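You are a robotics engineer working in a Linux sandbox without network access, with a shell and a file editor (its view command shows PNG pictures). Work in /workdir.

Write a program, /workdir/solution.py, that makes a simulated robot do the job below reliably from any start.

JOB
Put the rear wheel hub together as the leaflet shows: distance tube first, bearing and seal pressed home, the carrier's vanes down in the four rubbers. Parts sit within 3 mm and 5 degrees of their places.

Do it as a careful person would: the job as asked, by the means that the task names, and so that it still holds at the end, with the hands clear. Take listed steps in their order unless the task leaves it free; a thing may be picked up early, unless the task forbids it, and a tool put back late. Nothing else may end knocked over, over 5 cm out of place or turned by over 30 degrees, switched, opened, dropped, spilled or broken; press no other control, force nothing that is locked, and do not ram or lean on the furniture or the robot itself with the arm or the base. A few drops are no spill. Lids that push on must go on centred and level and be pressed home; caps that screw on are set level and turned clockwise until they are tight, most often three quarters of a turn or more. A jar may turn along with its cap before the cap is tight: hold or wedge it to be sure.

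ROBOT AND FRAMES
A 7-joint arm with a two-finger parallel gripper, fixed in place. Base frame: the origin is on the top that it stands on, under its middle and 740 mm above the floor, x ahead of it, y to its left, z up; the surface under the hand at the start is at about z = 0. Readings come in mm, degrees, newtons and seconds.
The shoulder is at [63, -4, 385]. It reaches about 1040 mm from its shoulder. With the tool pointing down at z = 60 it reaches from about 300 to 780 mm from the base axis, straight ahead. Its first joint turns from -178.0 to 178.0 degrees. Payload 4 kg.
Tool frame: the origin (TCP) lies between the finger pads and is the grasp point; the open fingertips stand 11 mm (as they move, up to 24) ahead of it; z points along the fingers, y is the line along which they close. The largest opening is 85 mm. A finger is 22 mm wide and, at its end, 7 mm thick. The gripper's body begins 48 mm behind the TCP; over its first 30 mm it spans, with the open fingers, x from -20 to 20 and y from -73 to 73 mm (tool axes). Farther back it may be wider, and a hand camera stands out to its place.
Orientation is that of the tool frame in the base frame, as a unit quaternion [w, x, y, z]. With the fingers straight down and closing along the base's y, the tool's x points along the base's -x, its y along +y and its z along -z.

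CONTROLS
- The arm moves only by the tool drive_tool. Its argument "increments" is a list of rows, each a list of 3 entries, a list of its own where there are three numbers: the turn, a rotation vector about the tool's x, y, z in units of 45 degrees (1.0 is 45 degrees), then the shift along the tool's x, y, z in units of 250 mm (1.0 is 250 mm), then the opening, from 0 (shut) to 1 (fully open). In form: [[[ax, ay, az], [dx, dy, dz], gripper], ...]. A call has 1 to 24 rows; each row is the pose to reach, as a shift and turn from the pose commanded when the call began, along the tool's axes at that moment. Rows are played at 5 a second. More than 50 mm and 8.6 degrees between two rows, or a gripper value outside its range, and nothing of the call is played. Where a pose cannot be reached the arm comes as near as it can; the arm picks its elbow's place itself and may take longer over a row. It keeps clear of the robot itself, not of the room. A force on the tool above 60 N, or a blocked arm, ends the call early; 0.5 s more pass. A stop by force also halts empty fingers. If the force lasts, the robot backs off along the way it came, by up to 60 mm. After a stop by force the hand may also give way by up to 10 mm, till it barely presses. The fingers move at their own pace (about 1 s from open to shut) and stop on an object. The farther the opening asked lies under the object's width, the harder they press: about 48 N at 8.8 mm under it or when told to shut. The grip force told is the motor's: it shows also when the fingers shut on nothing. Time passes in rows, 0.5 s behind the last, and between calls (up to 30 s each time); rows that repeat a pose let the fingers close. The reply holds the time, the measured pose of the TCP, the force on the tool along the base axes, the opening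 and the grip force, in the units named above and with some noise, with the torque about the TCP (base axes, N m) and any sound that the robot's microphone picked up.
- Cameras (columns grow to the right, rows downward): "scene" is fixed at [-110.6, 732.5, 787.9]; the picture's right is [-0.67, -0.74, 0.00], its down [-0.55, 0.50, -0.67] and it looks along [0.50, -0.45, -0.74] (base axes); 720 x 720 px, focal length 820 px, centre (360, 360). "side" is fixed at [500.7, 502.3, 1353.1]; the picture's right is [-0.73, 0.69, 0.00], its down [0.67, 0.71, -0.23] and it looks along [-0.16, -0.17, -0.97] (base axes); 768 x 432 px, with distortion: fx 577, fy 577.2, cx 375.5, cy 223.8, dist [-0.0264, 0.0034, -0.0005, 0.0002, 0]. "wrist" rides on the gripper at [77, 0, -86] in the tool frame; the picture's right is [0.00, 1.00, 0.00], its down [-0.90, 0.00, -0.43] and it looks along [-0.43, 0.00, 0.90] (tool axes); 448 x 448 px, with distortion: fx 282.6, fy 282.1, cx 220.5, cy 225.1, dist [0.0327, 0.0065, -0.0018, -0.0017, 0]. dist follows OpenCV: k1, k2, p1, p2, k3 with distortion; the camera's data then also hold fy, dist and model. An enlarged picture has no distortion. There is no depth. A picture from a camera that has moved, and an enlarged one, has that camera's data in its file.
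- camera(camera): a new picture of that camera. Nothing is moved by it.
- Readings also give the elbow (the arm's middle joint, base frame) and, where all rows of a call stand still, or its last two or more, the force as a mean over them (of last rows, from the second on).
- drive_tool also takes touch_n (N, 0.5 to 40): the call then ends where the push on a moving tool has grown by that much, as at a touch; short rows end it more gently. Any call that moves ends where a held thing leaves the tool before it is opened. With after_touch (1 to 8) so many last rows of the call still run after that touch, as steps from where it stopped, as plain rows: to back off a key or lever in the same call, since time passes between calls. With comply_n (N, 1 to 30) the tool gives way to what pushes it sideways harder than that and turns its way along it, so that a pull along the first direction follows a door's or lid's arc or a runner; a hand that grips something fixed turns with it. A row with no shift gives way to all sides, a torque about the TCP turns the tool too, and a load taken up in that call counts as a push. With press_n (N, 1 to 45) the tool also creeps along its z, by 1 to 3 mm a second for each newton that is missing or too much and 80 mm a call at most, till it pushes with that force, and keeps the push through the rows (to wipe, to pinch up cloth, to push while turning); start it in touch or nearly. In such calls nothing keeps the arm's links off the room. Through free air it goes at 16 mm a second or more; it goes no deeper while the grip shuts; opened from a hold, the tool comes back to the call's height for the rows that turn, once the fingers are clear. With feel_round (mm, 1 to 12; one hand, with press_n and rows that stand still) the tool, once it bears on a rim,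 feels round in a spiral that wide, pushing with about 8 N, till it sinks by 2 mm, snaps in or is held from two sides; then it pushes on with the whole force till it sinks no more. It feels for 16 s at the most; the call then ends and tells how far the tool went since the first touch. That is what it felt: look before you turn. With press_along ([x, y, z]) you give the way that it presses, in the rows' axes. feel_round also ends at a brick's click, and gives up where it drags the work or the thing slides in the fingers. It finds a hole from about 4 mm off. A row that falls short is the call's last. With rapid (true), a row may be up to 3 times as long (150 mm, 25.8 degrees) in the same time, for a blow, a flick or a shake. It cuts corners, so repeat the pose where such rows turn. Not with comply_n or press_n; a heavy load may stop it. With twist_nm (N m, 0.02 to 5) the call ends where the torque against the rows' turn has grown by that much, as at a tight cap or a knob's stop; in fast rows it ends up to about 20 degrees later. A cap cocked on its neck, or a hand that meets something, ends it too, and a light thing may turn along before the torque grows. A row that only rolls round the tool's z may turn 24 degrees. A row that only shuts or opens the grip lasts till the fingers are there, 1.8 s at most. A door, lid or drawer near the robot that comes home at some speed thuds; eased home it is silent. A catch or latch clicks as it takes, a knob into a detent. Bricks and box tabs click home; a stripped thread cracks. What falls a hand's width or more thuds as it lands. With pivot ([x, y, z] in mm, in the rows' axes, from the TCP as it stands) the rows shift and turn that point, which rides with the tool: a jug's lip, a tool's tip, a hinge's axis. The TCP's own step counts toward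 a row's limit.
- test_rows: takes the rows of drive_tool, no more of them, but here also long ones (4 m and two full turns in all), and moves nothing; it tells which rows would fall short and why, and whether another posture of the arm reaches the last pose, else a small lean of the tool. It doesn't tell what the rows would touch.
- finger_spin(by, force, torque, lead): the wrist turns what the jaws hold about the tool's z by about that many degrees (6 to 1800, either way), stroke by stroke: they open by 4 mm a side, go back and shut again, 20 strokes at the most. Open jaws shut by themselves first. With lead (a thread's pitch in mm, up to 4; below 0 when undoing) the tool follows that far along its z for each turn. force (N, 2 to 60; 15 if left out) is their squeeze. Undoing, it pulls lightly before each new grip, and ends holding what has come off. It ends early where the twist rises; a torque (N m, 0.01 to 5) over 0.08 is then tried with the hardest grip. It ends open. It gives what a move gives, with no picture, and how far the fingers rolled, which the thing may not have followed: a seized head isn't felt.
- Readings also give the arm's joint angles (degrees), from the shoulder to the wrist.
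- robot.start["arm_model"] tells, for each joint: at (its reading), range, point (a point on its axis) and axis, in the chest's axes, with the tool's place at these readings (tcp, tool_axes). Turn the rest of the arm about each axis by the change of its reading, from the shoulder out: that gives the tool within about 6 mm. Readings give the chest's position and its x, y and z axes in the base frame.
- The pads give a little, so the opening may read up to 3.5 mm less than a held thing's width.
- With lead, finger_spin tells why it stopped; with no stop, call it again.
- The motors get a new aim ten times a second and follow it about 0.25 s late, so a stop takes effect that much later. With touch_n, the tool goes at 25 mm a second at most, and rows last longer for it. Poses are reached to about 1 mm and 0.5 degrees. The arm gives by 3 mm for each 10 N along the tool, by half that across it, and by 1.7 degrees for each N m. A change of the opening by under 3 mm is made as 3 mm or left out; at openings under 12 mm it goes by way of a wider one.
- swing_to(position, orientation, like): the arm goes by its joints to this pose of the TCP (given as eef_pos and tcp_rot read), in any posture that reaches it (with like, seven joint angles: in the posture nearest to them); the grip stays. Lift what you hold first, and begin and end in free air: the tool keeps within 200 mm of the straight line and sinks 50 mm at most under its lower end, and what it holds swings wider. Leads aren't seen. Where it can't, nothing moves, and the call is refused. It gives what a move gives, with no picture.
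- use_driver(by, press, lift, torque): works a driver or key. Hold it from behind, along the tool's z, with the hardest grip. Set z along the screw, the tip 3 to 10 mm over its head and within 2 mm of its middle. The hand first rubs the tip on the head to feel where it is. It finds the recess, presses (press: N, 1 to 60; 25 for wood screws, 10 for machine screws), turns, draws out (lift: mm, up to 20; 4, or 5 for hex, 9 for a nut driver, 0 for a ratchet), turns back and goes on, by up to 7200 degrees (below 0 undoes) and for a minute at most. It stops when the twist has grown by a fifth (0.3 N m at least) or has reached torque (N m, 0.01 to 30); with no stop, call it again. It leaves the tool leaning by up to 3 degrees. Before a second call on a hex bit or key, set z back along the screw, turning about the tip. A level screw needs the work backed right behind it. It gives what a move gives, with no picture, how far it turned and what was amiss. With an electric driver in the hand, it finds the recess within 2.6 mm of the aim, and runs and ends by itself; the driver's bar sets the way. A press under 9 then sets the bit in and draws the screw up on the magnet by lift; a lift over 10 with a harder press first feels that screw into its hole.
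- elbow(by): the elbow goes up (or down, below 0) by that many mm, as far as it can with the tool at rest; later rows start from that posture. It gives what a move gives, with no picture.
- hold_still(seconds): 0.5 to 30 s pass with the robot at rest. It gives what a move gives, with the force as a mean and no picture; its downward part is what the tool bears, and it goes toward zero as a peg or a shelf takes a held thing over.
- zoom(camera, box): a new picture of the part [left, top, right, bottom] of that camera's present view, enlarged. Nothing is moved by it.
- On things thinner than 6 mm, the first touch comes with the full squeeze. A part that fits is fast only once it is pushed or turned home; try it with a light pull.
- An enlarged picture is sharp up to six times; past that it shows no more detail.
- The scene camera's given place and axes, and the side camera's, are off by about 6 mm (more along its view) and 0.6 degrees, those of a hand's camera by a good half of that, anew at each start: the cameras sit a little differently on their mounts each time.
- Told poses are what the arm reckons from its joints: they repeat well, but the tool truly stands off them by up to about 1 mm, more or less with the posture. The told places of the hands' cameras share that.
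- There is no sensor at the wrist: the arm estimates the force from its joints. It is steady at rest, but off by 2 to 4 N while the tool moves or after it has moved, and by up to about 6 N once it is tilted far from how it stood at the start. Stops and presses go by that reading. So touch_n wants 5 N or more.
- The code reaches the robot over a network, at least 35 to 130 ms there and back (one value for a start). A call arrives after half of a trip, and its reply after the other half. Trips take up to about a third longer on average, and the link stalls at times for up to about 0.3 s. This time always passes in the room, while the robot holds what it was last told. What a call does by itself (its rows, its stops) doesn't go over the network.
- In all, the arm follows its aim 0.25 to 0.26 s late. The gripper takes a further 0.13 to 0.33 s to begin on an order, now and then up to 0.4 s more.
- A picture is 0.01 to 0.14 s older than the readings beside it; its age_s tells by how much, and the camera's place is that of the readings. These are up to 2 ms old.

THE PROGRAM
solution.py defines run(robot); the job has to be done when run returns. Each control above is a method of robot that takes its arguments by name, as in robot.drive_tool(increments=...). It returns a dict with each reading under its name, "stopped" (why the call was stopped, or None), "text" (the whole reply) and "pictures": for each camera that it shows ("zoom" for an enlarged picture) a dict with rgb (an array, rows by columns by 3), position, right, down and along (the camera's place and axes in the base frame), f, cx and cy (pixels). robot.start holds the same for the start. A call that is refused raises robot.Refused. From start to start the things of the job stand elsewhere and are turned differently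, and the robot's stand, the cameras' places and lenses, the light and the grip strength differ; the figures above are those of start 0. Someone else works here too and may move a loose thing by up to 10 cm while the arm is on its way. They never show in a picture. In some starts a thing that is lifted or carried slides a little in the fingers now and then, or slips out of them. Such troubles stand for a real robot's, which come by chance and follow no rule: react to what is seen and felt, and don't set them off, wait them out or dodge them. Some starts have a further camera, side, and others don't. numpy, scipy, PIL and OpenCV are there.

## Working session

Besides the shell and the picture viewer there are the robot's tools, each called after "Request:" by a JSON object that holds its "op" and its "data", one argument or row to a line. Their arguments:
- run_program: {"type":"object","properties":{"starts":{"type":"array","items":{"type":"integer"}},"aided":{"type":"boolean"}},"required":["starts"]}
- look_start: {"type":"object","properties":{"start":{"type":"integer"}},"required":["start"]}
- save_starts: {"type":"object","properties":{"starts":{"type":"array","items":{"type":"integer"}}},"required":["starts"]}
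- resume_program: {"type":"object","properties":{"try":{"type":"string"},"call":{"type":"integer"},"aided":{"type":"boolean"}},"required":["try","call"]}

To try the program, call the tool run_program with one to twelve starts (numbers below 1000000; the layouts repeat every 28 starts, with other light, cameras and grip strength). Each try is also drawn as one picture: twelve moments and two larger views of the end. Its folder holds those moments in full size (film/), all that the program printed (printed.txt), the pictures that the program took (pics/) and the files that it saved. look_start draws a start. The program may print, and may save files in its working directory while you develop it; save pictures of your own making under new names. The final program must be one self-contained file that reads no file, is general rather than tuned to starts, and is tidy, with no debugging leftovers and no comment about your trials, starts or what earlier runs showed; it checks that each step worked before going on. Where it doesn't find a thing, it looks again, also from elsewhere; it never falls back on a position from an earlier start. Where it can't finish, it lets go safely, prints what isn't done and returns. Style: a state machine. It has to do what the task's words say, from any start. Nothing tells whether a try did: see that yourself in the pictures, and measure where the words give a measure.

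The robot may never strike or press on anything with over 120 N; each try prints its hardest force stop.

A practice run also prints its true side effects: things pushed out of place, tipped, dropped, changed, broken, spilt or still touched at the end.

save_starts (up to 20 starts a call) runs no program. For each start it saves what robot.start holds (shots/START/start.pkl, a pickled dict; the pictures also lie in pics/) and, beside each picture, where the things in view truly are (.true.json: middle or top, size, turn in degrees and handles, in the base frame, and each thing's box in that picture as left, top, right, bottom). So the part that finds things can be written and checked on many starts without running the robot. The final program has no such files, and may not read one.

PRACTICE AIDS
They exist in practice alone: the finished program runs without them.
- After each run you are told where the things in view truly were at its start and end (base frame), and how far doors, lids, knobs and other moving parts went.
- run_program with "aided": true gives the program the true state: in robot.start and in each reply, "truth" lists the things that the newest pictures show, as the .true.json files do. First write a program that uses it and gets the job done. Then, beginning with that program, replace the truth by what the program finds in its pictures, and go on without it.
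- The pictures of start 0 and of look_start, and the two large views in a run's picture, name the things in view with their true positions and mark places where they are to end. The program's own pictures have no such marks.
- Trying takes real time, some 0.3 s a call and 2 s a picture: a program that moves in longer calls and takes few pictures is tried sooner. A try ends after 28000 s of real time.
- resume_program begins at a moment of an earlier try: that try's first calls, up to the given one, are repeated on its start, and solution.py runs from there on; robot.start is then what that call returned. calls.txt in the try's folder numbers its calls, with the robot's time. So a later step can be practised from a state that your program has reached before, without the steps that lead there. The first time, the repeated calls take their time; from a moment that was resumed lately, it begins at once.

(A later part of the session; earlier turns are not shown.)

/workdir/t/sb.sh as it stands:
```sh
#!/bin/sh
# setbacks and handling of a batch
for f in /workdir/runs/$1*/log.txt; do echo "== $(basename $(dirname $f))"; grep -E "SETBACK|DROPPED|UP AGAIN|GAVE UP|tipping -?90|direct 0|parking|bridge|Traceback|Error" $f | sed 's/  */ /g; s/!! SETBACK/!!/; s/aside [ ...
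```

Request:
{"op": "run_program", "data": {
  "starts": [4,7,11,29,30,31,32,33,34,35,36,37],
  "aided": true
}}

```text
start 4: the program ran to its end; ended at 340 s after 238 calls; force stops 0; side effects: none; picture: runs/024_start4/film.png
truly, at the start (base frame, mm): rear wheel hub middle [426.0, -270.0, 39.0], turned -172.0 degrees; long distance tube middle [725.0, -388.0, 28.0], turned -180.0 degrees; sprocket carrier middle [665.0, -177.0, 27.0], turned -37.0 degrees; gold axle collar middle [80.0, -192.0, 13.0], turned -5.0 degrees; black damper rubber middle [252.0, -243.0, 14.0], turned -72.0 degrees; black damper rubber middle [369.0, -417.0, 14.0], turned -85.0 degrees; black damper rubber middle [100.0, -258.0, 14.0], turned 71.0 degrees; black damper rubber middle [347.0, -117.0, 14.0], turned 164.0 degrees; wheel bearing middle [508.0, -415.0, 6.0], turned 61.0 degrees; brown dust seal middle [575.0, -389.0, 5.0], turned -11.0 degrees
truly, at the end (base frame, mm): rear wheel hub middle [426.0, -270.0, 39.0], turned -172.0 degrees; long distance tube middle [672.0, -401.0, 10.0], turned -158.0 degrees; sprocket carrier middle [665.0, -177.0, 27.0], turned -37.0 degrees; gold axle collar middle [80.0, -192.0, 13.0], turned -5.0 degrees; black damper rubber middle [252.0, -243.0, 14.0], turned -72.0 degrees; black damper rubber middle [369.0, -417.0, 14.0], turned -85.0 degrees; black damper rubber middle [100.0, -258.0, 14.0], turned 71.0 degrees; black damper rubber middle [347.0, -117.0, 14.0], turned 164.0 degrees; wheel bearing middle [508.0, -415.0, 6.0], turned 61.0 degrees; brown dust seal middle [575.0, -389.0, 5.0], turned -11.0 degrees
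Not done: distance tube, bearing, rubber, rubber, rubber, rubber, sprocket carrier, dust seal, collar.
clock 340 calls 238 pics 104 real 253

start 7: the program ran to its end; ended at 618 s after 458 calls; force stops 0; side effects: none; picture: runs/024_start7/film.png
truly, at the start (base frame, mm): rear wheel hub middle [460.0, 113.0, 39.0], turned 144.0 degrees; long distance tube middle [586.0, 192.0, 28.0], turned 124.0 degrees; sprocket carrier middle [705.0, 407.0, 27.0], turned 78.0 degrees; gold axle collar middle [499.0, -36.0, 13.0], turned -25.0 degrees; black damper rubber middle [376.0, 211.0, 14.0], turned -56.0 degrees; black damper rubber middle [381.0, -132.0, 14.0], turned 129.0 degrees; black damper rubber middle [585.0, 70.0, 14.0], turned 139.0 degrees; black damper rubber middle [311.0, 7.0, 14.0], turned -49.0 degrees; wheel bearing middle [596.0, 312.0, 6.0], turned 32.0 degrees; brown dust seal middle [504.0, 322.0, 5.0], turned -60.0 degrees; leaflet middle [265.0, 370.0, 133.0], turned 48.0 degrees
truly, at the end (base frame, mm): rear wheel hub middle [460.0, 113.0, 39.0], turned 144.0 degrees; long distance tube middle [459.0, 113.0, 42.0], turned 114.0 degrees; sprocket carrier middle [461.0, 113.0, 93.0], turned 54.0 degrees; gold axle collar middle [461.0, 113.0, 123.0], turned -16.0 degrees; black damper rubber middle [493.0, 89.0, 72.0], turned -37.0 degrees; black damper rubber middle [484.0, 146.0, 72.0], turned 53.0 degrees; black damper rubber middle [427.0, 137.0, 72.0], turned 144.0 degrees; black damper rubber middle [436.0, 80.0, 72.0], turned -126.0 degrees; wheel bearing middle [460.0, 113.0, 76.0], turned 41.0 degrees; brown dust seal middle [461.0, 113.0, 120.0], turned -79.0 degrees; leaflet middle [265.0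, 370.0, 133.0], turned 48.0 degrees
The hub is put together.
clock 618 calls 458 pics 99 real 575

start 11: the program ran to its end; ended at 701 s after 515 calls; force stops 0; side effects: none; picture: runs/024_start11/film.png
truly, at the start (base frame, mm): rear wheel hub middle [418.0, 180.0, 39.0], turned 146.0 degrees; long distance tube middle [726.0, 233.0, 28.0], turned -128.0 degrees; sprocket carrier middle [590.0, 299.0, 27.0], turned 104.0 degrees; gold axle collar middle [559.0, -48.0, 13.0], turned -82.0 degrees; black damper rubber middle [507.0, 33.0, 14.0], turned -58.0 degrees; black damper rubber middle [331.0, -144.0, 14.0], turned 121.0 degrees; black damper rubber middle [370.0, 9.0, 14.0], turned -110.0 degrees; black damper rubber middle [225.0, 15.0, 14.0], turned -45.0 degrees; wheel bearing middle [593.0, 101.0, 6.0], turned 151.0 degrees; brown dust seal middle [778.0, 315.0, 5.0], turned 66.0 degrees
truly, at the end (base frame, mm): rear wheel hub middle [418.0, 180.0, 39.0], turned 146.0 degrees; long distance tube middle [418.0, 180.0, 42.0], turned -121.0 degrees; sprocket carrier middle [418.0, 181.0, 93.0], turned 145.0 degrees; gold axle collar middle [418.0, 181.0, 123.0], turned -56.0 degrees; black damper rubber middle [396.0, 147.0, 72.0], turned -124.0 degrees; black damper rubber middle [385.0, 203.0, 72.0], turned 145.0 degrees; black damper rubber middle [452.0, 158.0, 72.0], turned -34.0 degrees; black damper rubber middle [441.0, 214.0, 72.0], turned 56.0 degrees; wheel bearing middle [418.0, 180.0, 76.0], turned 165.0 degrees; brown dust seal middle [418.0, 181.0, 120.0], turned 39.0 degrees; leaflet middle [263.0, 337.0, 133.0], turned 47.0 degrees
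The hub is put together.
clock 701 calls 515 pics 124 real 632

start 29: the program ran to its end; ended at 678 s after 482 calls; force stops 1, the hardest at 60 N; side effects: none; picture: runs/024_start29/film.png
truly, at the start (base frame, mm): rear wheel hub middle [422.0, -293.0, 39.0], turned -27.0 degrees; long distance tube middle [435.0, -433.0, 28.0], turned 104.0 degrees; sprocket carrier middle [785.0, -185.0, 27.0], turned -19.0 degrees; gold axle collar middle [608.0, -374.0, 13.0], turned -145.0 degrees; black damper rubber middle [410.0, -149.0, 14.0], turned 108.0 degrees; black damper rubber middle [134.0, -192.0, 14.0], turned -30.0 degrees; black damper rubber middle [254.0, -200.0, 14.0], turned -63.0 degrees; black damper rubber middle [209.0, -322.0, 14.0], turned 136.0 degrees; wheel bearing middle [572.0, -243.0, 6.0], turned 91.0 degrees; brown dust seal middle [705.0, -329.0, 5.0], turned -29.0 degrees; leaflet middle [407.0, 54.0, 133.0], turned 1.0 degrees
truly, at the end (base frame, mm): rear wheel hub middle [422.0, -293.0, 39.0], turned -27.0 degrees; long distance tube middle [422.0, -294.0, 42.0], turned 101.0 degrees; sprocket carrier middle [422.0, -293.0, 93.0], turned -27.0 degrees; gold axle collar middle [422.0, -293.0, 123.0], turned -151.0 degrees; black damper rubber middle [441.0, -257.0, 72.0], turned 62.0 degrees; black damper rubber middle [404.0, -329.0, 72.0], turned -117.0 degrees; black damper rubber middle [386.0, -275.0, 72.0], turned 153.0 degrees; black damper rubber middle [458.0, -312.0, 72.0], turned -27.0 degrees; wheel bearing middle [422.0, -293.0, 76.0], turned 78.0 degrees; brown dust seal middle [422.0, -293.0, 120.0], turned 8.0 degrees; leaflet middle [407.0, 54.0, 133.0], turned 1.0 degrees
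The hub is put together.
clock 678 calls 482 pics 117 real 629

start 30: the program ran to its end; ended at 1162 s after 828 calls; force stops 0; side effects: none; picture: runs/024_start30/film.png
truly, at the start (base frame, mm): rear wheel hub middle [443.0, 166.0, 39.0], turned 165.0 degrees; long distance tube middle [728.0, 206.0, 28.0], turned 126.0 degrees; sprocket carrier middle [627.0, 332.0, 27.0], turned -170.0 degrees; gold axle collar middle [529.0, -44.0, 13.0], turned 54.0 degrees; black damper rubber middle [383.0, -52.0, 14.0], turned -2.0 degrees; black damper rubber middle [296.0, -172.0, 14.0], turned -144.0 degrees; black damper rubber middle [467.0, -86.0, 14.0], turned -42.0 degrees; black damper rubber middle [291.0, 61.0, 14.0], turned 135.0 degrees; wheel bearing middle [618.0, 84.0, 6.0], turned 108.0 degrees; brown dust seal middle [802.0, 257.0, 5.0], turned 47.0 degrees; leaflet middle [242.0, 348.0, 133.0], turned 53.0 degrees
truly, at the end (base frame, mm): rear wheel hub middle [445.0, 165.0, 39.0], turned 165.0 degrees; long distance tube middle [444.0, 166.0, 42.0], turned 139.0 degrees; sprocket carrier middle [449.0, 163.0, 104.0], turned 165.0 degrees; gold axle collar middle [529.0, -44.0, 13.0], turned 54.0 degrees; black damper rubber middle [456.0, 204.0, 72.0], turned 75.0 degrees; black damper rubber middle [484.0, 155.0, 72.0], turned -14.0 degrees; black damper rubber middle [435.0, 126.0, 72.0], turned -105.0 degrees; black damper rubber middle [406.0, 176.0, 72.0], turned 165.0 degrees; wheel bearing middle [445.0, 165.0, 76.0], turned 124.0 degrees; brown dust seal middle [621.0, 244.0, 5.0], turned 61.0 degrees; leaflet middle [242.0, 348.0, 133.0], turned 53.0 degrees
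Not done: dust seal, collar.
clock 1162 calls 828 pics 197 real 1071

start 31: the program ran to its end; ended at 895 s after 672 calls; force stops 0; side effects: none; picture: runs/024_start31/film.png
truly, at the start (base frame, mm): rear wheel hub middle [482.0, 200.0, 39.0], turned -172.0 degrees; long distance tube middle [335.0, 317.0, 28.0], turned 41.0 degrees; sprocket carrier middle [191.0, 208.0, 27.0], turned -9.0 degrees; gold axle collar middle [45.0, 328.0, 13.0], turned 167.0 degrees; black damper rubber middle [645.0, 155.0, 14.0], turned 104.0 degrees; black damper rubber middle [394.0, 370.0, 14.0], turned 162.0 degrees; black damper rubber middle [335.0, 172.0, 14.0], turned 24.0 degrees; black damper rubber middle [484.0, 376.0, 14.0], turned 16.0 degrees; wheel bearing middle [298.0, 395.0, 6.0], turned -95.0 degrees; brown dust seal middle [44.0, 239.0, 5.0], turned -171.0 degrees
truly, at the end (base frame, mm): rear wheel hub middle [483.0, 200.0, 39.0], turned -172.0 degrees; long distance tube middle [483.0, 200.0, 42.0], turned 16.0 degrees; sprocket carrier middle [483.0, 200.0, 93.0], turned 8.0 degrees; gold axle collar middle [483.0, 200.0, 123.0], turned 99.0 degrees; black damper rubber middle [443.0, 195.0, 72.0], turned -172.0 degrees; black damper rubber middle [477.0, 240.0, 72.0], turned 98.0 degrees; black damper rubber middle [489.0, 160.0, 72.0], turned -82.0 degrees; black damper rubber middle [523.0, 206.0, 72.0], turned 9.0 degrees; wheel bearing middle [483.0, 200.0, 76.0], turned -133.0 degrees; brown dust seal middle [483.0, 200.0, 120.0], turned 25.0 degrees; leaflet middle [392.0, -73.0, 133.0], turned -175.0 degrees
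The hub is put together.
clock 895 calls 672 pics 226 real 866

start 32: the program ran to its end; ended at 625 s after 448 calls; force stops 0; side effects: none; picture: runs/024_start32/film.png
truly, at the start (base frame, mm): rear wheel hub middle [426.0, -270.0, 39.0], turned -172.0 degrees; long distance tube middle [725.0, -388.0, 28.0], turned -180.0 degrees; sprocket carrier middle [665.0, -177.0, 27.0], turned -37.0 degrees; gold axle collar middle [80.0, -192.0, 13.0], turned -5.0 degrees; black damper rubber middle [252.0, -243.0, 14.0], turned -72.0 degrees; black damper rubber middle [369.0, -417.0, 14.0], turned -85.0 degrees; black damper rubber middle [100.0, -258.0, 14.0], turned 71.0 degrees; black damper rubber middle [347.0, -117.0, 14.0], turned 164.0 degrees; wheel bearing middle [508.0, -415.0, 6.0], turned 61.0 degrees; brown dust seal middle [575.0, -389.0, 5.0], turned -11.0 degrees
truly, at the end (base frame, mm): rear wheel hub middle [426.0, -270.0, 39.0], turned -172.0 degrees; long distance tube middle [426.0, -270.0, 42.0], turned -180.0 degrees; sprocket carrier middle [427.0, -270.0, 93.0], turned -82.0 degrees; gold axle collar middle [427.0, -270.0, 123.0], turned 47.0 degrees; black damper rubber middle [433.0, -310.0, 72.0], turned -82.0 degrees; black damper rubber middle [467.0, -265.0, 72.0], turned 8.0 degrees; black damper rubber middle [387.0, -276.0, 72.0], turned -172.0 degrees; black damper rubber middle [421.0, -230.0, 72.0], turned 98.0 degrees; wheel bearing middle [426.0, -270.0, 76.0], turned 69.0 degrees; brown dust seal middle [427.0, -270.0, 120.0], turned -13.0 degrees; leaflet middle [457.0, 76.0, 133.0], turned -10.0 degrees
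The hub is put together.
clock 625 calls 448 pics 101 real 573

start 33: the program ran to its end; ended at 1256 s after 1063 calls; force stops 0; side effects: none; picture: runs/024_start33/film.png
truly, at the start (base frame, mm): rear wheel hub middle [416.0, -252.0, 39.0], turned 10.0 degrees; long distance tube middle [507.0, -418.0, 28.0], turned -135.0 degrees; sprocket carrier middle [628.0, -259.0, 27.0], turned 70.0 degrees; gold axle collar middle [335.0, -386.0, 13.0], turned -41.0 degrees; black damper rubber middle [240.0, -214.0, 14.0], turned 67.0 degrees; black damper rubber middle [179.0, -391.0, 14.0], turned 86.0 degrees; black damper rubber middle [505.0, -106.0, 14.0], turned 98.0 degrees; black damper rubber middle [372.0, -92.0, 14.0], turned 165.0 degrees; wheel bearing middle [577.0, -398.0, 6.0], turned 40.0 degrees; brown dust seal middle [795.0, -399.0, 5.0], turned -123.0 degrees; leaflet middle [422.0, 85.0, 133.0], turned -4.0 degrees
truly, at the end (base frame, mm): rear wheel hub middle [416.0, -252.0, 39.0], turned 10.0 degrees; long distance tube middle [416.0, -252.0, 42.0], turned -125.0 degrees; sprocket carrier middle [417.0, -252.0, 93.0], turned 99.0 degrees; gold axle collar middle [335.0, -386.0, 13.0], turned -41.0 degrees; black damper rubber middle [456.0, -245.0, 72.0], turned 9.0 degrees; black damper rubber middle [377.0, -259.0, 72.0], turned -170.0 degrees; black damper rubber middle [410.0, -212.0, 72.0], turned 100.0 degrees; black damper rubber middle [423.0, -292.0, 72.0], turned -80.0 degrees; wheel bearing middle [416.0, -252.0, 76.0], turned 48.0 degrees; brown dust seal middle [415.0, -208.0, 102.0], turned -118.0 degrees
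Not done: dust seal, collar.
clock 1247 calls 1063 pics 686 real 1587

start 34: the program ran to its end; ended at 675 s after 468 calls; force stops 0; side effects: none; picture: runs/024_start34/film.png
truly, at the start (base frame, mm): rear wheel hub middle [452.0, 167.0, 39.0], turned 35.0 degrees; long distance tube middle [643.0, 165.0, 28.0], turned -109.0 degrees; sprocket carrier middle [612.0, 392.0, 27.0], turned -42.0 degrees; gold axle collar middle [295.0, -172.0, 13.0], turned 97.0 degrees; black damper rubber middle [310.0, 48.0, 14.0], turned -157.0 degrees; black damper rubber middle [427.0, -104.0, 14.0], turned -172.0 degrees; black damper rubber middle [468.0, -38.0, 14.0], turned 43.0 degrees; black damper rubber middle [343.0, -124.0, 14.0], turned 43.0 degrees; wheel bearing middle [630.0, 236.0, 6.0], turned -16.0 degrees; brown dust seal middle [601.0, 128.0, 5.0], turned 135.0 degrees; leaflet middle [235.0, 303.0, 133.0], turned 57.0 degrees
truly, at the end (base frame, mm): rear wheel hub middle [452.0, 167.0, 39.0], turned 35.0 degrees; long distance tube middle [453.0, 167.0, 42.0], turned -105.0 degrees; sprocket carrier middle [453.0, 167.0, 93.0], turned -56.0 degrees; gold axle collar middle [453.0, 167.0, 123.0], turned 144.0 degrees; black damper rubber middle [430.0, 200.0, 72.0], turned 124.0 degrees; black damper rubber middle [476.0, 134.0, 72.0], turned -55.0 degrees; black damper rubber middle [486.0, 190.0, 72.0], turned 34.0 degrees; black damper rubber middle [419.0, 144.0, 72.0], turned -146.0 degrees; wheel bearing middle [452.0, 167.0, 76.0], turned -26.0 degrees; brown dust seal middle [453.0, 167.0, 120.0], turned 140.0 degrees; leaflet middle [235.0, 303.0, 133.0], turned 57.0 degrees
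The hub is put together.
clock 675 calls 468 pics 106 real 617

start 35: the program ran to its end; ended at 1359 s after 1178 calls; force stops 0; side effects: hub damper1 on the floor; picture: runs/024_start35/film.png
truly, at the start (base frame, mm): rear wheel hub middle [460.0, 113.0, 39.0], turned 144.0 degrees; long distance tube middle [586.0, 192.0, 28.0], turned 124.0 degrees; sprocket carrier middle [705.0, 407.0, 27.0], turned 78.0 degrees; gold axle collar middle [499.0, -36.0, 13.0], turned -25.0 degrees; black damper rubber middle [376.0, 211.0, 14.0], turned -56.0 degrees; black damper rubber middle [381.0, -132.0, 14.0], turned 129.0 degrees; black damper rubber middle [585.0, 70.0, 14.0], turned 139.0 degrees; black damper rubber middle [311.0, 7.0, 14.0], turned -49.0 degrees; wheel bearing middle [596.0, 312.0, 6.0], turned 32.0 degrees; brown dust seal middle [504.0, 322.0, 5.0], turned -60.0 degrees
truly, at the end (base frame, mm): rear wheel hub middle [460.0, 113.0, 39.0], turned 144.0 degrees; long distance tube middle [460.0, 113.0, 42.0], turned 110.0 degrees; sprocket carrier middle [705.0, 407.0, 27.0], turned 78.0 degrees; gold axle collar middle [499.0, -36.0, 13.0], turned -25.0 degrees; black damper rubber middle [437.0, 81.0, 72.0], turned -126.0 degrees; black damper rubber middle [666.0, 798.0, -725.0], turned 45.0 degrees; black damper rubber middle [428.0, 137.0, 72.0], turned 144.0 degrees; black damper rubber middle [493.0, 90.0, 72.0], turned -36.0 degrees; wheel bearing middle [460.0, 113.0, 76.0], turned 41.0 degrees; brown dust seal middle [504.0, 322.0, 5.0], turned -60.0 degrees; leaflet middle [265.0, 370.0, 133.0], turned 48.0 degrees
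Not done: rubber, sprocket carrier, dust seal, collar.
clock 1359 calls 1178 pics 805 real 1708

start 36: the program ran to its end; ended at 718 s after 523 calls; force stops 0; side effects: none; picture: runs/024_start36/film.png
truly, at the start (base frame, mm): rear wheel hub middle [509.0, 175.0, 39.0], turned 45.0 degrees; long distance tube middle [486.0, 21.0, 28.0], turned -31.0 degrees; sprocket carrier middle [626.0, 379.0, 27.0], turned -69.0 degrees; gold axle collar middle [585.0, -4.0, 13.0], turned 84.0 degrees; black damper rubber middle [363.0, 135.0, 14.0], turned -124.0 degrees; black damper rubber middle [325.0, -112.0, 14.0], turned -7.0 degrees; black damper rubber middle [401.0, -3.0, 14.0], turned -142.0 degrees; black damper rubber middle [313.0, 60.0, 14.0], turned -33.0 degrees; wheel bearing middle [608.0, 56.0, 6.0], turned 32.0 degrees; brown dust seal middle [677.0, 146.0, 5.0], turned 172.0 degrees
truly, at the end (base frame, mm): rear wheel hub middle [561.0, 232.0, 39.0], turned 45.0 degrees; long distance tube middle [561.0, 231.0, 42.0], turned -8.0 degrees; sprocket carrier middle [562.0, 233.0, 93.0], turned -45.0 degrees; gold axle collar middle [561.0, 233.0, 123.0], turned 113.0 degrees; black damper rubber middle [533.0, 261.0, 72.0], turned 135.0 degrees; black damper rubber middle [590.0, 261.0, 72.0], turned 45.0 degrees; black damper rubber middle [590.0, 204.0, 72.0], turned -45.0 degrees; black damper rubber middle [533.0, 204.0, 72.0], turned -135.0 degrees; wheel bearing middle [561.0, 232.0, 76.0], turned 63.0 degrees; brown dust seal middle [562.0, 233.0, 120.0], turned -178.0 degrees; leaflet middle [306.0, 390.0, 133.0], turned 21.0 degrees
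The hub is put together.
clock 717 calls 523 pics 123 real 680

start 37: the program ran to its end; ended at 633 s after 451 calls; force stops 0; side effects: none; picture: runs/024_start37/film.png
truly, at the start (base frame, mm): rear wheel hub middle [448.0, -272.0, 39.0], turned 4.0 degrees; long distance tube middle [538.0, -399.0, 28.0], turned 141.0 degrees; sprocket carrier middle [660.0, -207.0, 27.0], turned 132.0 degrees; gold axle collar middle [165.0, -230.0, 13.0], turned 68.0 degrees; black damper rubber middle [269.0, -149.0, 14.0], turned 63.0 degrees; black damper rubber middle [265.0, -285.0, 14.0], turned 171.0 degrees; black damper rubber middle [174.0, -299.0, 14.0], turned -57.0 degrees; black damper rubber middle [468.0, -135.0, 14.0], turned 63.0 degrees; wheel bearing middle [759.0, -372.0, 6.0], turned -20.0 degrees; brown dust seal middle [657.0, -375.0, 5.0], turned -116.0 degrees; leaflet middle [454.0, 41.0, 133.0], turned -10.0 degrees
truly, at the end (base frame, mm): rear wheel hub middle [448.0, -272.0, 39.0], turned 4.0 degrees; long distance tube middle [448.0, -272.0, 42.0], turned 151.0 degrees; sprocket carrier middle [449.0, -272.0, 93.0], turned 94.0 degrees; gold axle collar middle [449.0, -272.0, 123.0], turned 87.0 degrees; black damper rubber middle [489.0, -270.0, 72.0], turned 4.0 degrees; black damper rubber middle [451.0, -313.0, 72.0], turned -86.0 degrees; black damper rubber middle [408.0, -276.0, 72.0], turned -176.0 degrees; black damper rubber middle [446.0, -232.0, 72.0], turned 94.0 degrees; wheel bearing middle [448.0, -272.0, 76.0], turned -27.0 degrees; brown dust seal middle [449.0, -272.0, 120.0], turned -100.0 degrees; leaflet middle [454.0, 41.0, 133.0], turned -10.0 degrees
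The hub is put together.
clock 633 calls 451 pics 99 real 577
```

```bash
cd /workdir && t/sb.sh 024 14
```

```text
== 024_start11
 117.0 !! it is not in the fingers
 378.5 grasp yaw 405 pitch 28 tipping 0 w 25 direct 0 t0.0 gaps 63 40 solid 28
 384.4 parking [418.5 -20.2 14. ] up [-0. 0. 1.] of 108 strain 0.0 t0.2 gaps 72 37 solid 68
 553.5 grasp yaw 30 pitch -16 tipping 0 w 21 direct 0 t0.0 gaps 99 74 solid 192
 557.7 parking [493.3 5.3 4.5] up [0. 0. 1.] of 175 strain 0.0 t0.3 gaps 53 41 solid 44
== 024_start29
 162.3 grasp yaw 330 pitch 22 tipping 0 w 73 direct 0 t0.0 gaps 23 36 solid 22
 168.8 parking [ 545.9 -142.9 14. ] up [0. 0. 1.] of 32 strain 0.0 t0.0 gaps 23 23 solid 50
== 024_start30
 317.9 !! it is not in the fingers
 332.3 bridge [0. 0. 1.] [(1021, 3.04), (1142, 4.73)]
 355.4 !! it is not in the fingers
 388.6 bridge [0. 0. 1.] [(1054, 3.09), (1131, 3.43)]
 396.1 grasp yaw -20 pitch 16 tipping 0 w 73 direct 0 t0.0 gaps 30 19 solid 12
 402.8 parking [392.2 -9.1 14. ] up [0. 0. 1.] of 79 strain 0.0 t0.1 gaps 84 87 solid 30
 444.9 bridge [0. 0. 1.] [(1060, 3.0), (1155, 3.71)]
 515.5 bridge [0. 0. 1.] [(1054, 3.18), (1132, 4.78)]
 624.9 !! it does not go into its seat
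 644.2 !! it does not go into its seat
 722.6 !! it stands 11.0 mm proud
 744.8 !! it stands 13.5 mm proud
 765.4 !! it stands 2.7 mm proud
 795.7 grasp yaw 15 pitch -16 tipping 0 w 21 direct 0 t0.0 gaps 99 60 solid 181
== 024_start31
 243.0 !! it is not in the fingers
 256.8 bridge [0. 0. 1.] [(1054, 3.14), (1139, 4.45)]
 310.9 bridge [0. 0. 1.] [(1023, 3.22), (1119, 4.32)]
 383.3 bridge [0. 0. 1.] [(1030, 3.37), (1135, 4.52)]
 517.6 grasp yaw 90 pitch 16 tipping 0 w 21 direct 0 t0.1 gaps 69 31 solid 6
 528.5 parking [457.9 374.2 4.5] up [-0. -0. 1.] of 96 strain 0.0 t0.2 gaps 62 25 solid 53
 639.2 !! the dust seal is nowhere to be seen
 660.8 grasp yaw 410 pitch 37 tipping -90 w 21 direct 0 t0.0 gaps 99 49 solid 89
 664.5 parking [582.8 324.1 17.5] up [ 0.5 -0.9 -0. ] of 123 strain 1.7 t0.3 gaps 52 19 solid 56
 733.0 grasp yaw 30 pitch 28 tipping 0 w 21 direct 0 t0.0 gaps 29 26 solid 45
 744.9 parking [407.6 349.3 4.5] up [0. 0. 1.] of 142 strain 0.0 t0.5 gaps 46 28 solid 41
== 024_start32
 164.6 grasp yaw 251 pitch 10 tipping 0 w 73 direct 0 t0.0 gaps 41 79 solid 80
 174.4 parking [ 251.4 -369.6 14. ] up [0. 0. 1.] of 39 strain 0.0 t0.0 gaps 56 40 solid 57
== 024_start33
 463.0 grasp yaw 330 pitch -28 tipping 0 w 21 direct 0 t0.0 gaps 99 12 solid 162
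 467.6 parking [ 542.8 -127.4 4.5] up [0. 0. 1.] of 143 strain 0.0 t0.3 gaps 40 23 solid 26
 582.8 !! the dust seal is nowhere to be seen
 666.1 !! the dust seal is nowhere to be seen
 749.5 !! the dust seal is nowhere to be seen
 832.8 !! the dust seal is nowhere to be seen
 915.6 !! the dust seal is nowhere to be seen
 998.4 !! the dust seal is nowhere to be seen
1081.2 !! the dust seal is nowhere to be seen
1164.2 !! the dust seal is nowhere to be seen
1246.7 !! the dust seal is nowhere to be seen
== 024_start34
 222.7 grasp yaw 23 pitch 5 tipping 0 w 73 direct 0 t0.0 gaps 40 40 solid 10
 226.8 parking [377.2 17. 14. ] up [-0. 0. 1.] of 34 strain 0.0 t0.0 gaps 55 57 solid 22
 604.0 !! it is no longer where it was
== 024_start35
 238.3 !! it is not in the fingers
 250.7 bridge [0. 0. 1.] [(1006, 3.33), (1114, 4.56)]
 312.7 bridge [0. 0. 1.] [(1020, 3.33), (1120, 4.69)]
 315.5 grasp yaw 304 pitch 0 tipping 0 w 73 direct 0 t0.0 gaps 60 28 solid 21
 319.2 parking [ 384.9 -111.3 14. ] up [0. 0. 1.] of 38 strain 0.0 t0.0 gaps 53 43 solid 92
 360.3 bridge [0. 0. 1.] [(1023, 3.3), (1119, 4.67)]
 515.8 !! the rubber is nowhere to be seen
 625.9 !! the rubber is nowhere to be seen
 733.3 !! the rubber is nowhere to be seen
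 839.5 !! the rubber is nowhere to be seen
 940.8 !! the rubber is nowhere to be seen
1047.2 !! the rubber is nowhere to be seen
1146.2 !! the rubber is nowhere to be seen
1255.9 !! the rubber is nowhere to be seen
== 024_start36
 13.9 !! the hub is not where it was
 245.5 grasp yaw 56 pitch 0 tipping 0 w 73 direct 0 t0.0 gaps 55 41 solid 56
 250.3 parking [460.9 7.1 14. ] up [0. 0. 1.] of 68 strain 0.0 t0.1 gaps 98 86 solid 99
 451.4 !! it is not in the fingers
 475.4 bridge [0. 0. 1.] [(1023, 2.77), (1140, 4.42)]
== 024_start37
 110.5 grasp yaw 330 pitch -16 tipping 0 w 37 direct 0 t0.0 gaps 77 36 solid 148
 114.7 parking [ 572.9 -396. 6. ] up [ 0. -0. 1.] of 63 strain 0.0 t0.1 gaps 49 78 solid 25
 182.2 !! it is not in the fingers
== 024_start4
 68.2 !! it is not in the fingers
 109.2 !! it is not in the fingers
 130.1 grasp yaw 110 pitch 37 tipping -90 w 20 direct 0 t0.0 gaps 8 -11 solid 68
 134.7 parking [ 650.8 -343.7 27.5] up [-0. 0. -1.] of 106 strain 0.0 t0.1 gaps 23 21 solid 15
 142.9 !! it is no longer where it was
 162.2 grasp yaw 110 pitch 37 tipping -90 w 20 direct 0 t0.0 gaps 7 -10 solid 68
 166.8 parking [ 651. -343.6 27.5] up [-0. 0. -1.] of 106 strain 0.0 t0.2 gaps 21 21 solid 15
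 175.0 !! it is no longer where it was
 194.4 grasp yaw 110 pitch 37 tipping -90 w 20 direct 0 t0.0 gaps 8 -10 solid 68
 199.1 parking [ 650.9 -343.7 27.5] up [-0. 0. -1.] of 106 strain 0.0 t0.1 gaps 23 23 solid 15
 207.2 !! it is no longer where it was
 226.4 grasp yaw 110 pitch 37 tipping -90 w 20 direct 0 t0.0 gaps 8 -11 solid 68
 231.0 parking [ 651.2 -343.9 27.5] up [-0. 0. -1.] of 106 strain 0.0 t0.1 gaps 22 22 solid 15
 240.6 !! it is no longer where it was
== 024_start7
 336.8 grasp yaw 304 pitch 0 tipping 0 w 73 direct 0 t0.0 gaps 60 28 solid 21
 341.6 parking [435.1 288. 14. ] up [0. 0. 1.] of 51 strain 0.0 t0.0 gaps 15 12 solid 29
```

```bash
cd /workdir && sed 's/  */ /g' runs/024_start4/log.txt | cut -c1-190 | sed -n 18,110p
```

```text
 34.6 INSPECT_HUB distance tube call 26
 41.2 travel [ 386.7 -239.9 300. ] y-36.3 l15.0 q [-40 11 -4 118 2 36 -2]
 41.2 fit_standing hub [ 426.3 -268.8 78. ] y0.0 l0.0 moved [0.1 0.4 0. ] s0.56 err [ 0.3 1.2 -0. ] yaw -172.0 tilt 0 f008
 41.2 turn 8.1 s0.82
 41.2 FIND_PART distance tube call 30
 42.9 travel [ 448.3 -285.2 299.6] y-36.3 l9.9 q [-39 23 -4 100 2 48 -2]
 42.9 note wrist [('bear', 0.81, 507, -413), ('rubb', 0.75, 347, -116), ('rubb', 0.75, 100, -257), ('rubb', 0.75, 252, -241), ('coll', 0.74, 80, -191), ('rubb', 0.68, 370, -415), ('seal', 0.
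 42.9 note scene [('carr', 0.52, 664, -174), ('carr', 0.25, 560, -22)]
 42.9 note scene [('rubb', 0.88, 102, -259), ('rubb', 0.87, 254, -242), ('coll', 0.86, 83, -193), ('rubb', 0.73, 349, -115)]
 42.9 note scene [('bear', 0.65, 509, -411), ('seal', 0.64, 573, -386), ('tube', 0.63, 722, -383), ('carr', 0.52, 664, -174)]
 42.9 note scene [('rubb', 0.73, 371, -415), ('rubb', 0.67, 255, -244), ('bear', 0.66, 509, -411), ('seal', 0.64, 572, -386)]
 51.6 travel [ 576.6 -299. 300.4] y-30.4 l39.9 q [-31 26 -1 111 5 4 -4]
 51.6 note wrist [('tube', 0.8, 723, -387), ('seal', 0.47, 574, -385)]
 51.6 fit_standing distance tube [ 724. -387.2 55. ] y0.0 l0.0 moved [0.2 0.2 0. ] s0.77 err [-1. 0.8 -0.5] yaw -180.0 tilt 0 f009
 51.6 PLAN_GRASP distance tube call 40
 54.5 travel [ 681.7 -362.6 300.1] y-30.2 l15.0 q [-31 52 -3 47 2 66 -1]
 54.5 grasp yaw 330 pitch -16 tipping 0 w 20 aside 0 direct 1 t0.2 gaps 99 44 solid 146
 54.5 APPROACH distance tube call 42
 58.4 travel [ 721.2 -386.3 100. ] y-30.2 l15.9 q [-31 70 -2 44 2 50 -1]
 58.4 fit_standing distance tube [ 724.2 -387.8 55. ] y0.0 l0.0 moved [ 0.3 -0.7 0. ] s0.82 err [-0.8 0.2 -0.5] yaw -180.0 tilt 0 f010
 60.6 settle res [0.1 0.3 0.6] [ 0.1 -0.1 -0.1]
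 62.0 lower left 0.7 push 2.0 at [ 722.5 -387. 88.3] off [ 0.5 -0.5] 
 62.0 fit_standing distance tube [ 724.7 -387.8 55. ] y0.0 l0.0 moved [0.5 0. 0. ] s0.81 err [-0.3 0.2 -0.5] yaw -180.0 tilt 0 f011
 63.2 settle res [0.2 0.2 0.4] [ 0.1 -0.1 -0.1]
 65.0 lower left 0.7 push 1.3 at [ 722.3 -386.6 70.3] off [-0.2 -0.1] 
 65.0 TAKE distance tube call 51
 66.8 grip (0.0,) w 20.0 f 38 
 68.2 ~ drive_tool heard stop stopped in row 3: the held thing left the tool; the commanded pose is now the measured one w 0.0 [722.0, -386.5, 86.1]
 68.2 !! SETBACK it is not in the fingers
 68.2 RECOVER distance tube call 53
 69.4 grip (0.0,) w 0.0 f 30 
 70.8 grip (6.0,) w 6.0 f 0 
 73.8 INSPECT_HUB distance tube call 56
 76.9 travel [ 386.8 -239. 300. ] y-36.2 l15.1 q [-36 11 0 118 0 36 0]
 76.9 fit_standing hub [ 425.9 -268.6 78. ] y8.1 l0.0 moved [-0.4 0.2 0. ] s0.57 err [-0.1 1.4 -0. ] yaw -172.0 tilt 0 f012
 76.9 turn 8.1 s0.80
 76.9 FIND_PART distance tube call 58
 79.4 travel [ 609.6 -320.1 299.5] y-30.1 l30.0 q [-32 32 -3 92 3 26 -2]
 79.4 note wrist [('tube', 0.77, 723, -387), ('seal', 0.39, 576, -388), ('rubb', 0.31, 454, -147), ('bear', 0.27, 507, -413), ('tube', 0.25, 521, -402)]
 79.4 note scene [('carr', 0.51, 663, -174), ('carr', 0.26, 559, -22)]
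 79.4 note wrist [('tube', 0.86, 723, -386)]
 79.4 note scene [('rubb', 0.87, 102, -259), ('coll', 0.85, 83, -193), ('rubb', 0.85, 254, -242), ('rubb', 0.74, 349, -114)]
 79.4 note wrist [('rubb', 0.28, 452, -145)]
 79.4 note scene [('seal', 0.67, 572, -385), ('tube', 0.65, 722, -384), ('bear', 0.64, 509, -411), ('carr', 0.5, 663, -174)]
 79.4 note wrist [('tube', 0.88, 723, -386)]
 79.4 note scene [('rubb', 0.73, 371, -415), ('rubb', 0.67, 255, -244), ('seal', 0.65, 572, -385), ('bear', 0.64, 509, -411)]
 79.4 note wrist [('seal', 0.45, 575, -386), ('bear', 0.32, 508, -413), ('tube', 0.26, 519, -404)]
 89.8 travel [ 578.9 -301.8 300. ] y-30.2 l40.0 q [-31 26 -1 110 4 4 -4]
 89.8 note wrist [('tube', 0.82, 722, -387), ('seal', 0.46, 574, -385)]
 89.8 fit_standing distance tube [ 723.1 -387.4 55. ] y0.0 l0.0 moved [0.6 0.1 0. ] s0.77 err [-0.9 0.6 -0.5] yaw -176.0 tilt 0 f013
 89.8 PLAN_GRASP distance tube call 72
 92.5 travel [ 681.4 -362. 298.8] y-30.2 l14.9 q [-31 52 -2 47 2 66 -1]
 92.5 grasp yaw 330 pitch -16 tipping 0 w 20 aside 0 direct 1 t0.0 gaps 99 44 solid 146
 92.5 APPROACH distance tube call 74
 96.4 travel [ 720.6 -386.3 99.8] y-30.1 l16.2 q [-31 70 -1 45 1 49 0]
 96.4 fit_standing distance tube [ 723.8 -388.1 55. ] y0.0 l0.0 moved [ 0.8 -0.7 0. ] s0.80 err [-0.2 -0.1 -0.5] yaw -176.0 tilt 0 f014
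 97.6 settle res [-0.2 -0.3 0.4] [0.1 0. 0.1]
 99.0 lower left -0.1 push 2.3 at [ 722.3 -386.6 87.5] off [0.7 0.2] 
 99.0 fit_standing distance tube [ 724.2 -387.7 55. ] y0.0 l0.0 moved [0.4 0.4 0. ] s0.81 err [ 0.2 0.3 -0.5] yaw -176.0 tilt 0 f015
 100.1 settle res [-0.3 0.2 0.3] [0.1 0.2 0.1]
 102.0 lower left 0.1 push 2.6 at [ 722.1 -386.3 69.7] off [0.2 0.1] 
 102.0 TAKE distance tube call 82
 103.8 grip (0.0,) w 20.0 f 38 
 105.0 CARRY distance tube call 84
 107.2 fit_held distance tube [ 723.7 -387.3 189.9] y-0.0 l0.1 moved [-0. 0.3 -0. ] s0.69 err [-0.3 0.7 -0.6] yaw -176.0 tilt 0 f016
 107.2 ALIGN distance tube call 86
 109.2 ~ drive_tool heard thud
stopped in row 4: the held thing left the too stop stopped in row 4: the held thing left the tool; the commanded pose is now the measured one w 0.0 [606.0, -339.9, 206.1]
 109.2 !! SETBACK it is not in the fingers
 109.2 RECOVER distance tube call 87
 110.3 grip (0.0,) w 0.0 f 31 
 111.9 grip (6.0,) w 6.0 f 0 
 113.7 INSPECT_HUB distance tube call 90
 116.0 travel [ 385.9 -239.6 299.7] y-36.3 l15.2 q [-36 11 0 118 0 35 0]
 116.0 fit_standing hub [ 425.8 -268.7 78. ] y8.1 l0.0 moved [-0. -0.1 0. ] s0.56 err [-0.2 1.3 -0. ] yaw -172.0 tilt 0 f017
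 116.0 turn 8.1 s0.80
 116.0 fit_standing distance tube [ 425.5 -269.2 69.5] y8.1 l0.0 moved [-0.3 -0.5 0. ] s0.57 err [-246.5 131.8 32. ] yaw -158.0 tilt 90 f018
 116.0 FIND_PART distance tube call 92
 119.6 travel [ 490.6 -480.6 299.7] y-111.3 l0.1 q [-42 52 20 45 -15 85 -56]
 119.6 note wrist [('rubb', 0.73, 370, -416), ('bear', 0.62, 508, -414), ('tube', 0.62, 680, -427), ('seal', 0.56, 573, -390)]
 124.0 travel [ 524.7 -320. 300.3] y-34.3 l39.9 q [-36 22 -1 117 0 1 1]
 124.0 note wrist [('tube', 0.64, 679, -426), ('seal', 0.45, 572, -386)]
 124.0 blob distance tube [ 670.2 -401.2 10. ] up [ 0.3 -0.9 0. ] s0.73 err [-1.8 -0.2 0. ] yaw -158.0 tilt 90 f019
 126.6 travel [ 629.5 -375.1 300. ] y-33.4 l14.9 q [-33 45 1 60 -1 60 1]
 126.6 blob distance tube [ 671.1 -400.8 10. ] up [ 0.3 -0.9 0. ] s0.83 err [-0.9 0.2 0. ] yaw -158.0 tilt 90 f020
 126.6 PLAN_GRASP distance tube call 99
 127.9 travel [ 607.7 -318.2 300.6] y-30.2 l14.9 q [-30 38 0 73 0 53 0]
 130.1 travel [ 688.1 -492.7 299.3] y-38.2 l24.9 q [-37 58 3 38 -2 60 1]
 130.1 grasp yaw 110 pitch 37 tipping -90 w 20 aside 0 direct 0 t0.0 gaps 8 -11 solid 68
 130.1 PLAN_PARKING distance tube call 103
 132.8 travel [ 513.4 -319. 299.8] y-35.1 l15.2 q [-34 28 1 91 -1 45 1]
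 134.7 travel [ 385.7 -240. 299.4] y-36.2 l15.3 q [-36 11 2 118 -1 35 2]
 134.7 parking [ 650.8 -343.7 27.5] up [-0. 0. -1.] of 106 strain 0.0 t0.1 gaps 23 21 solid 15
```

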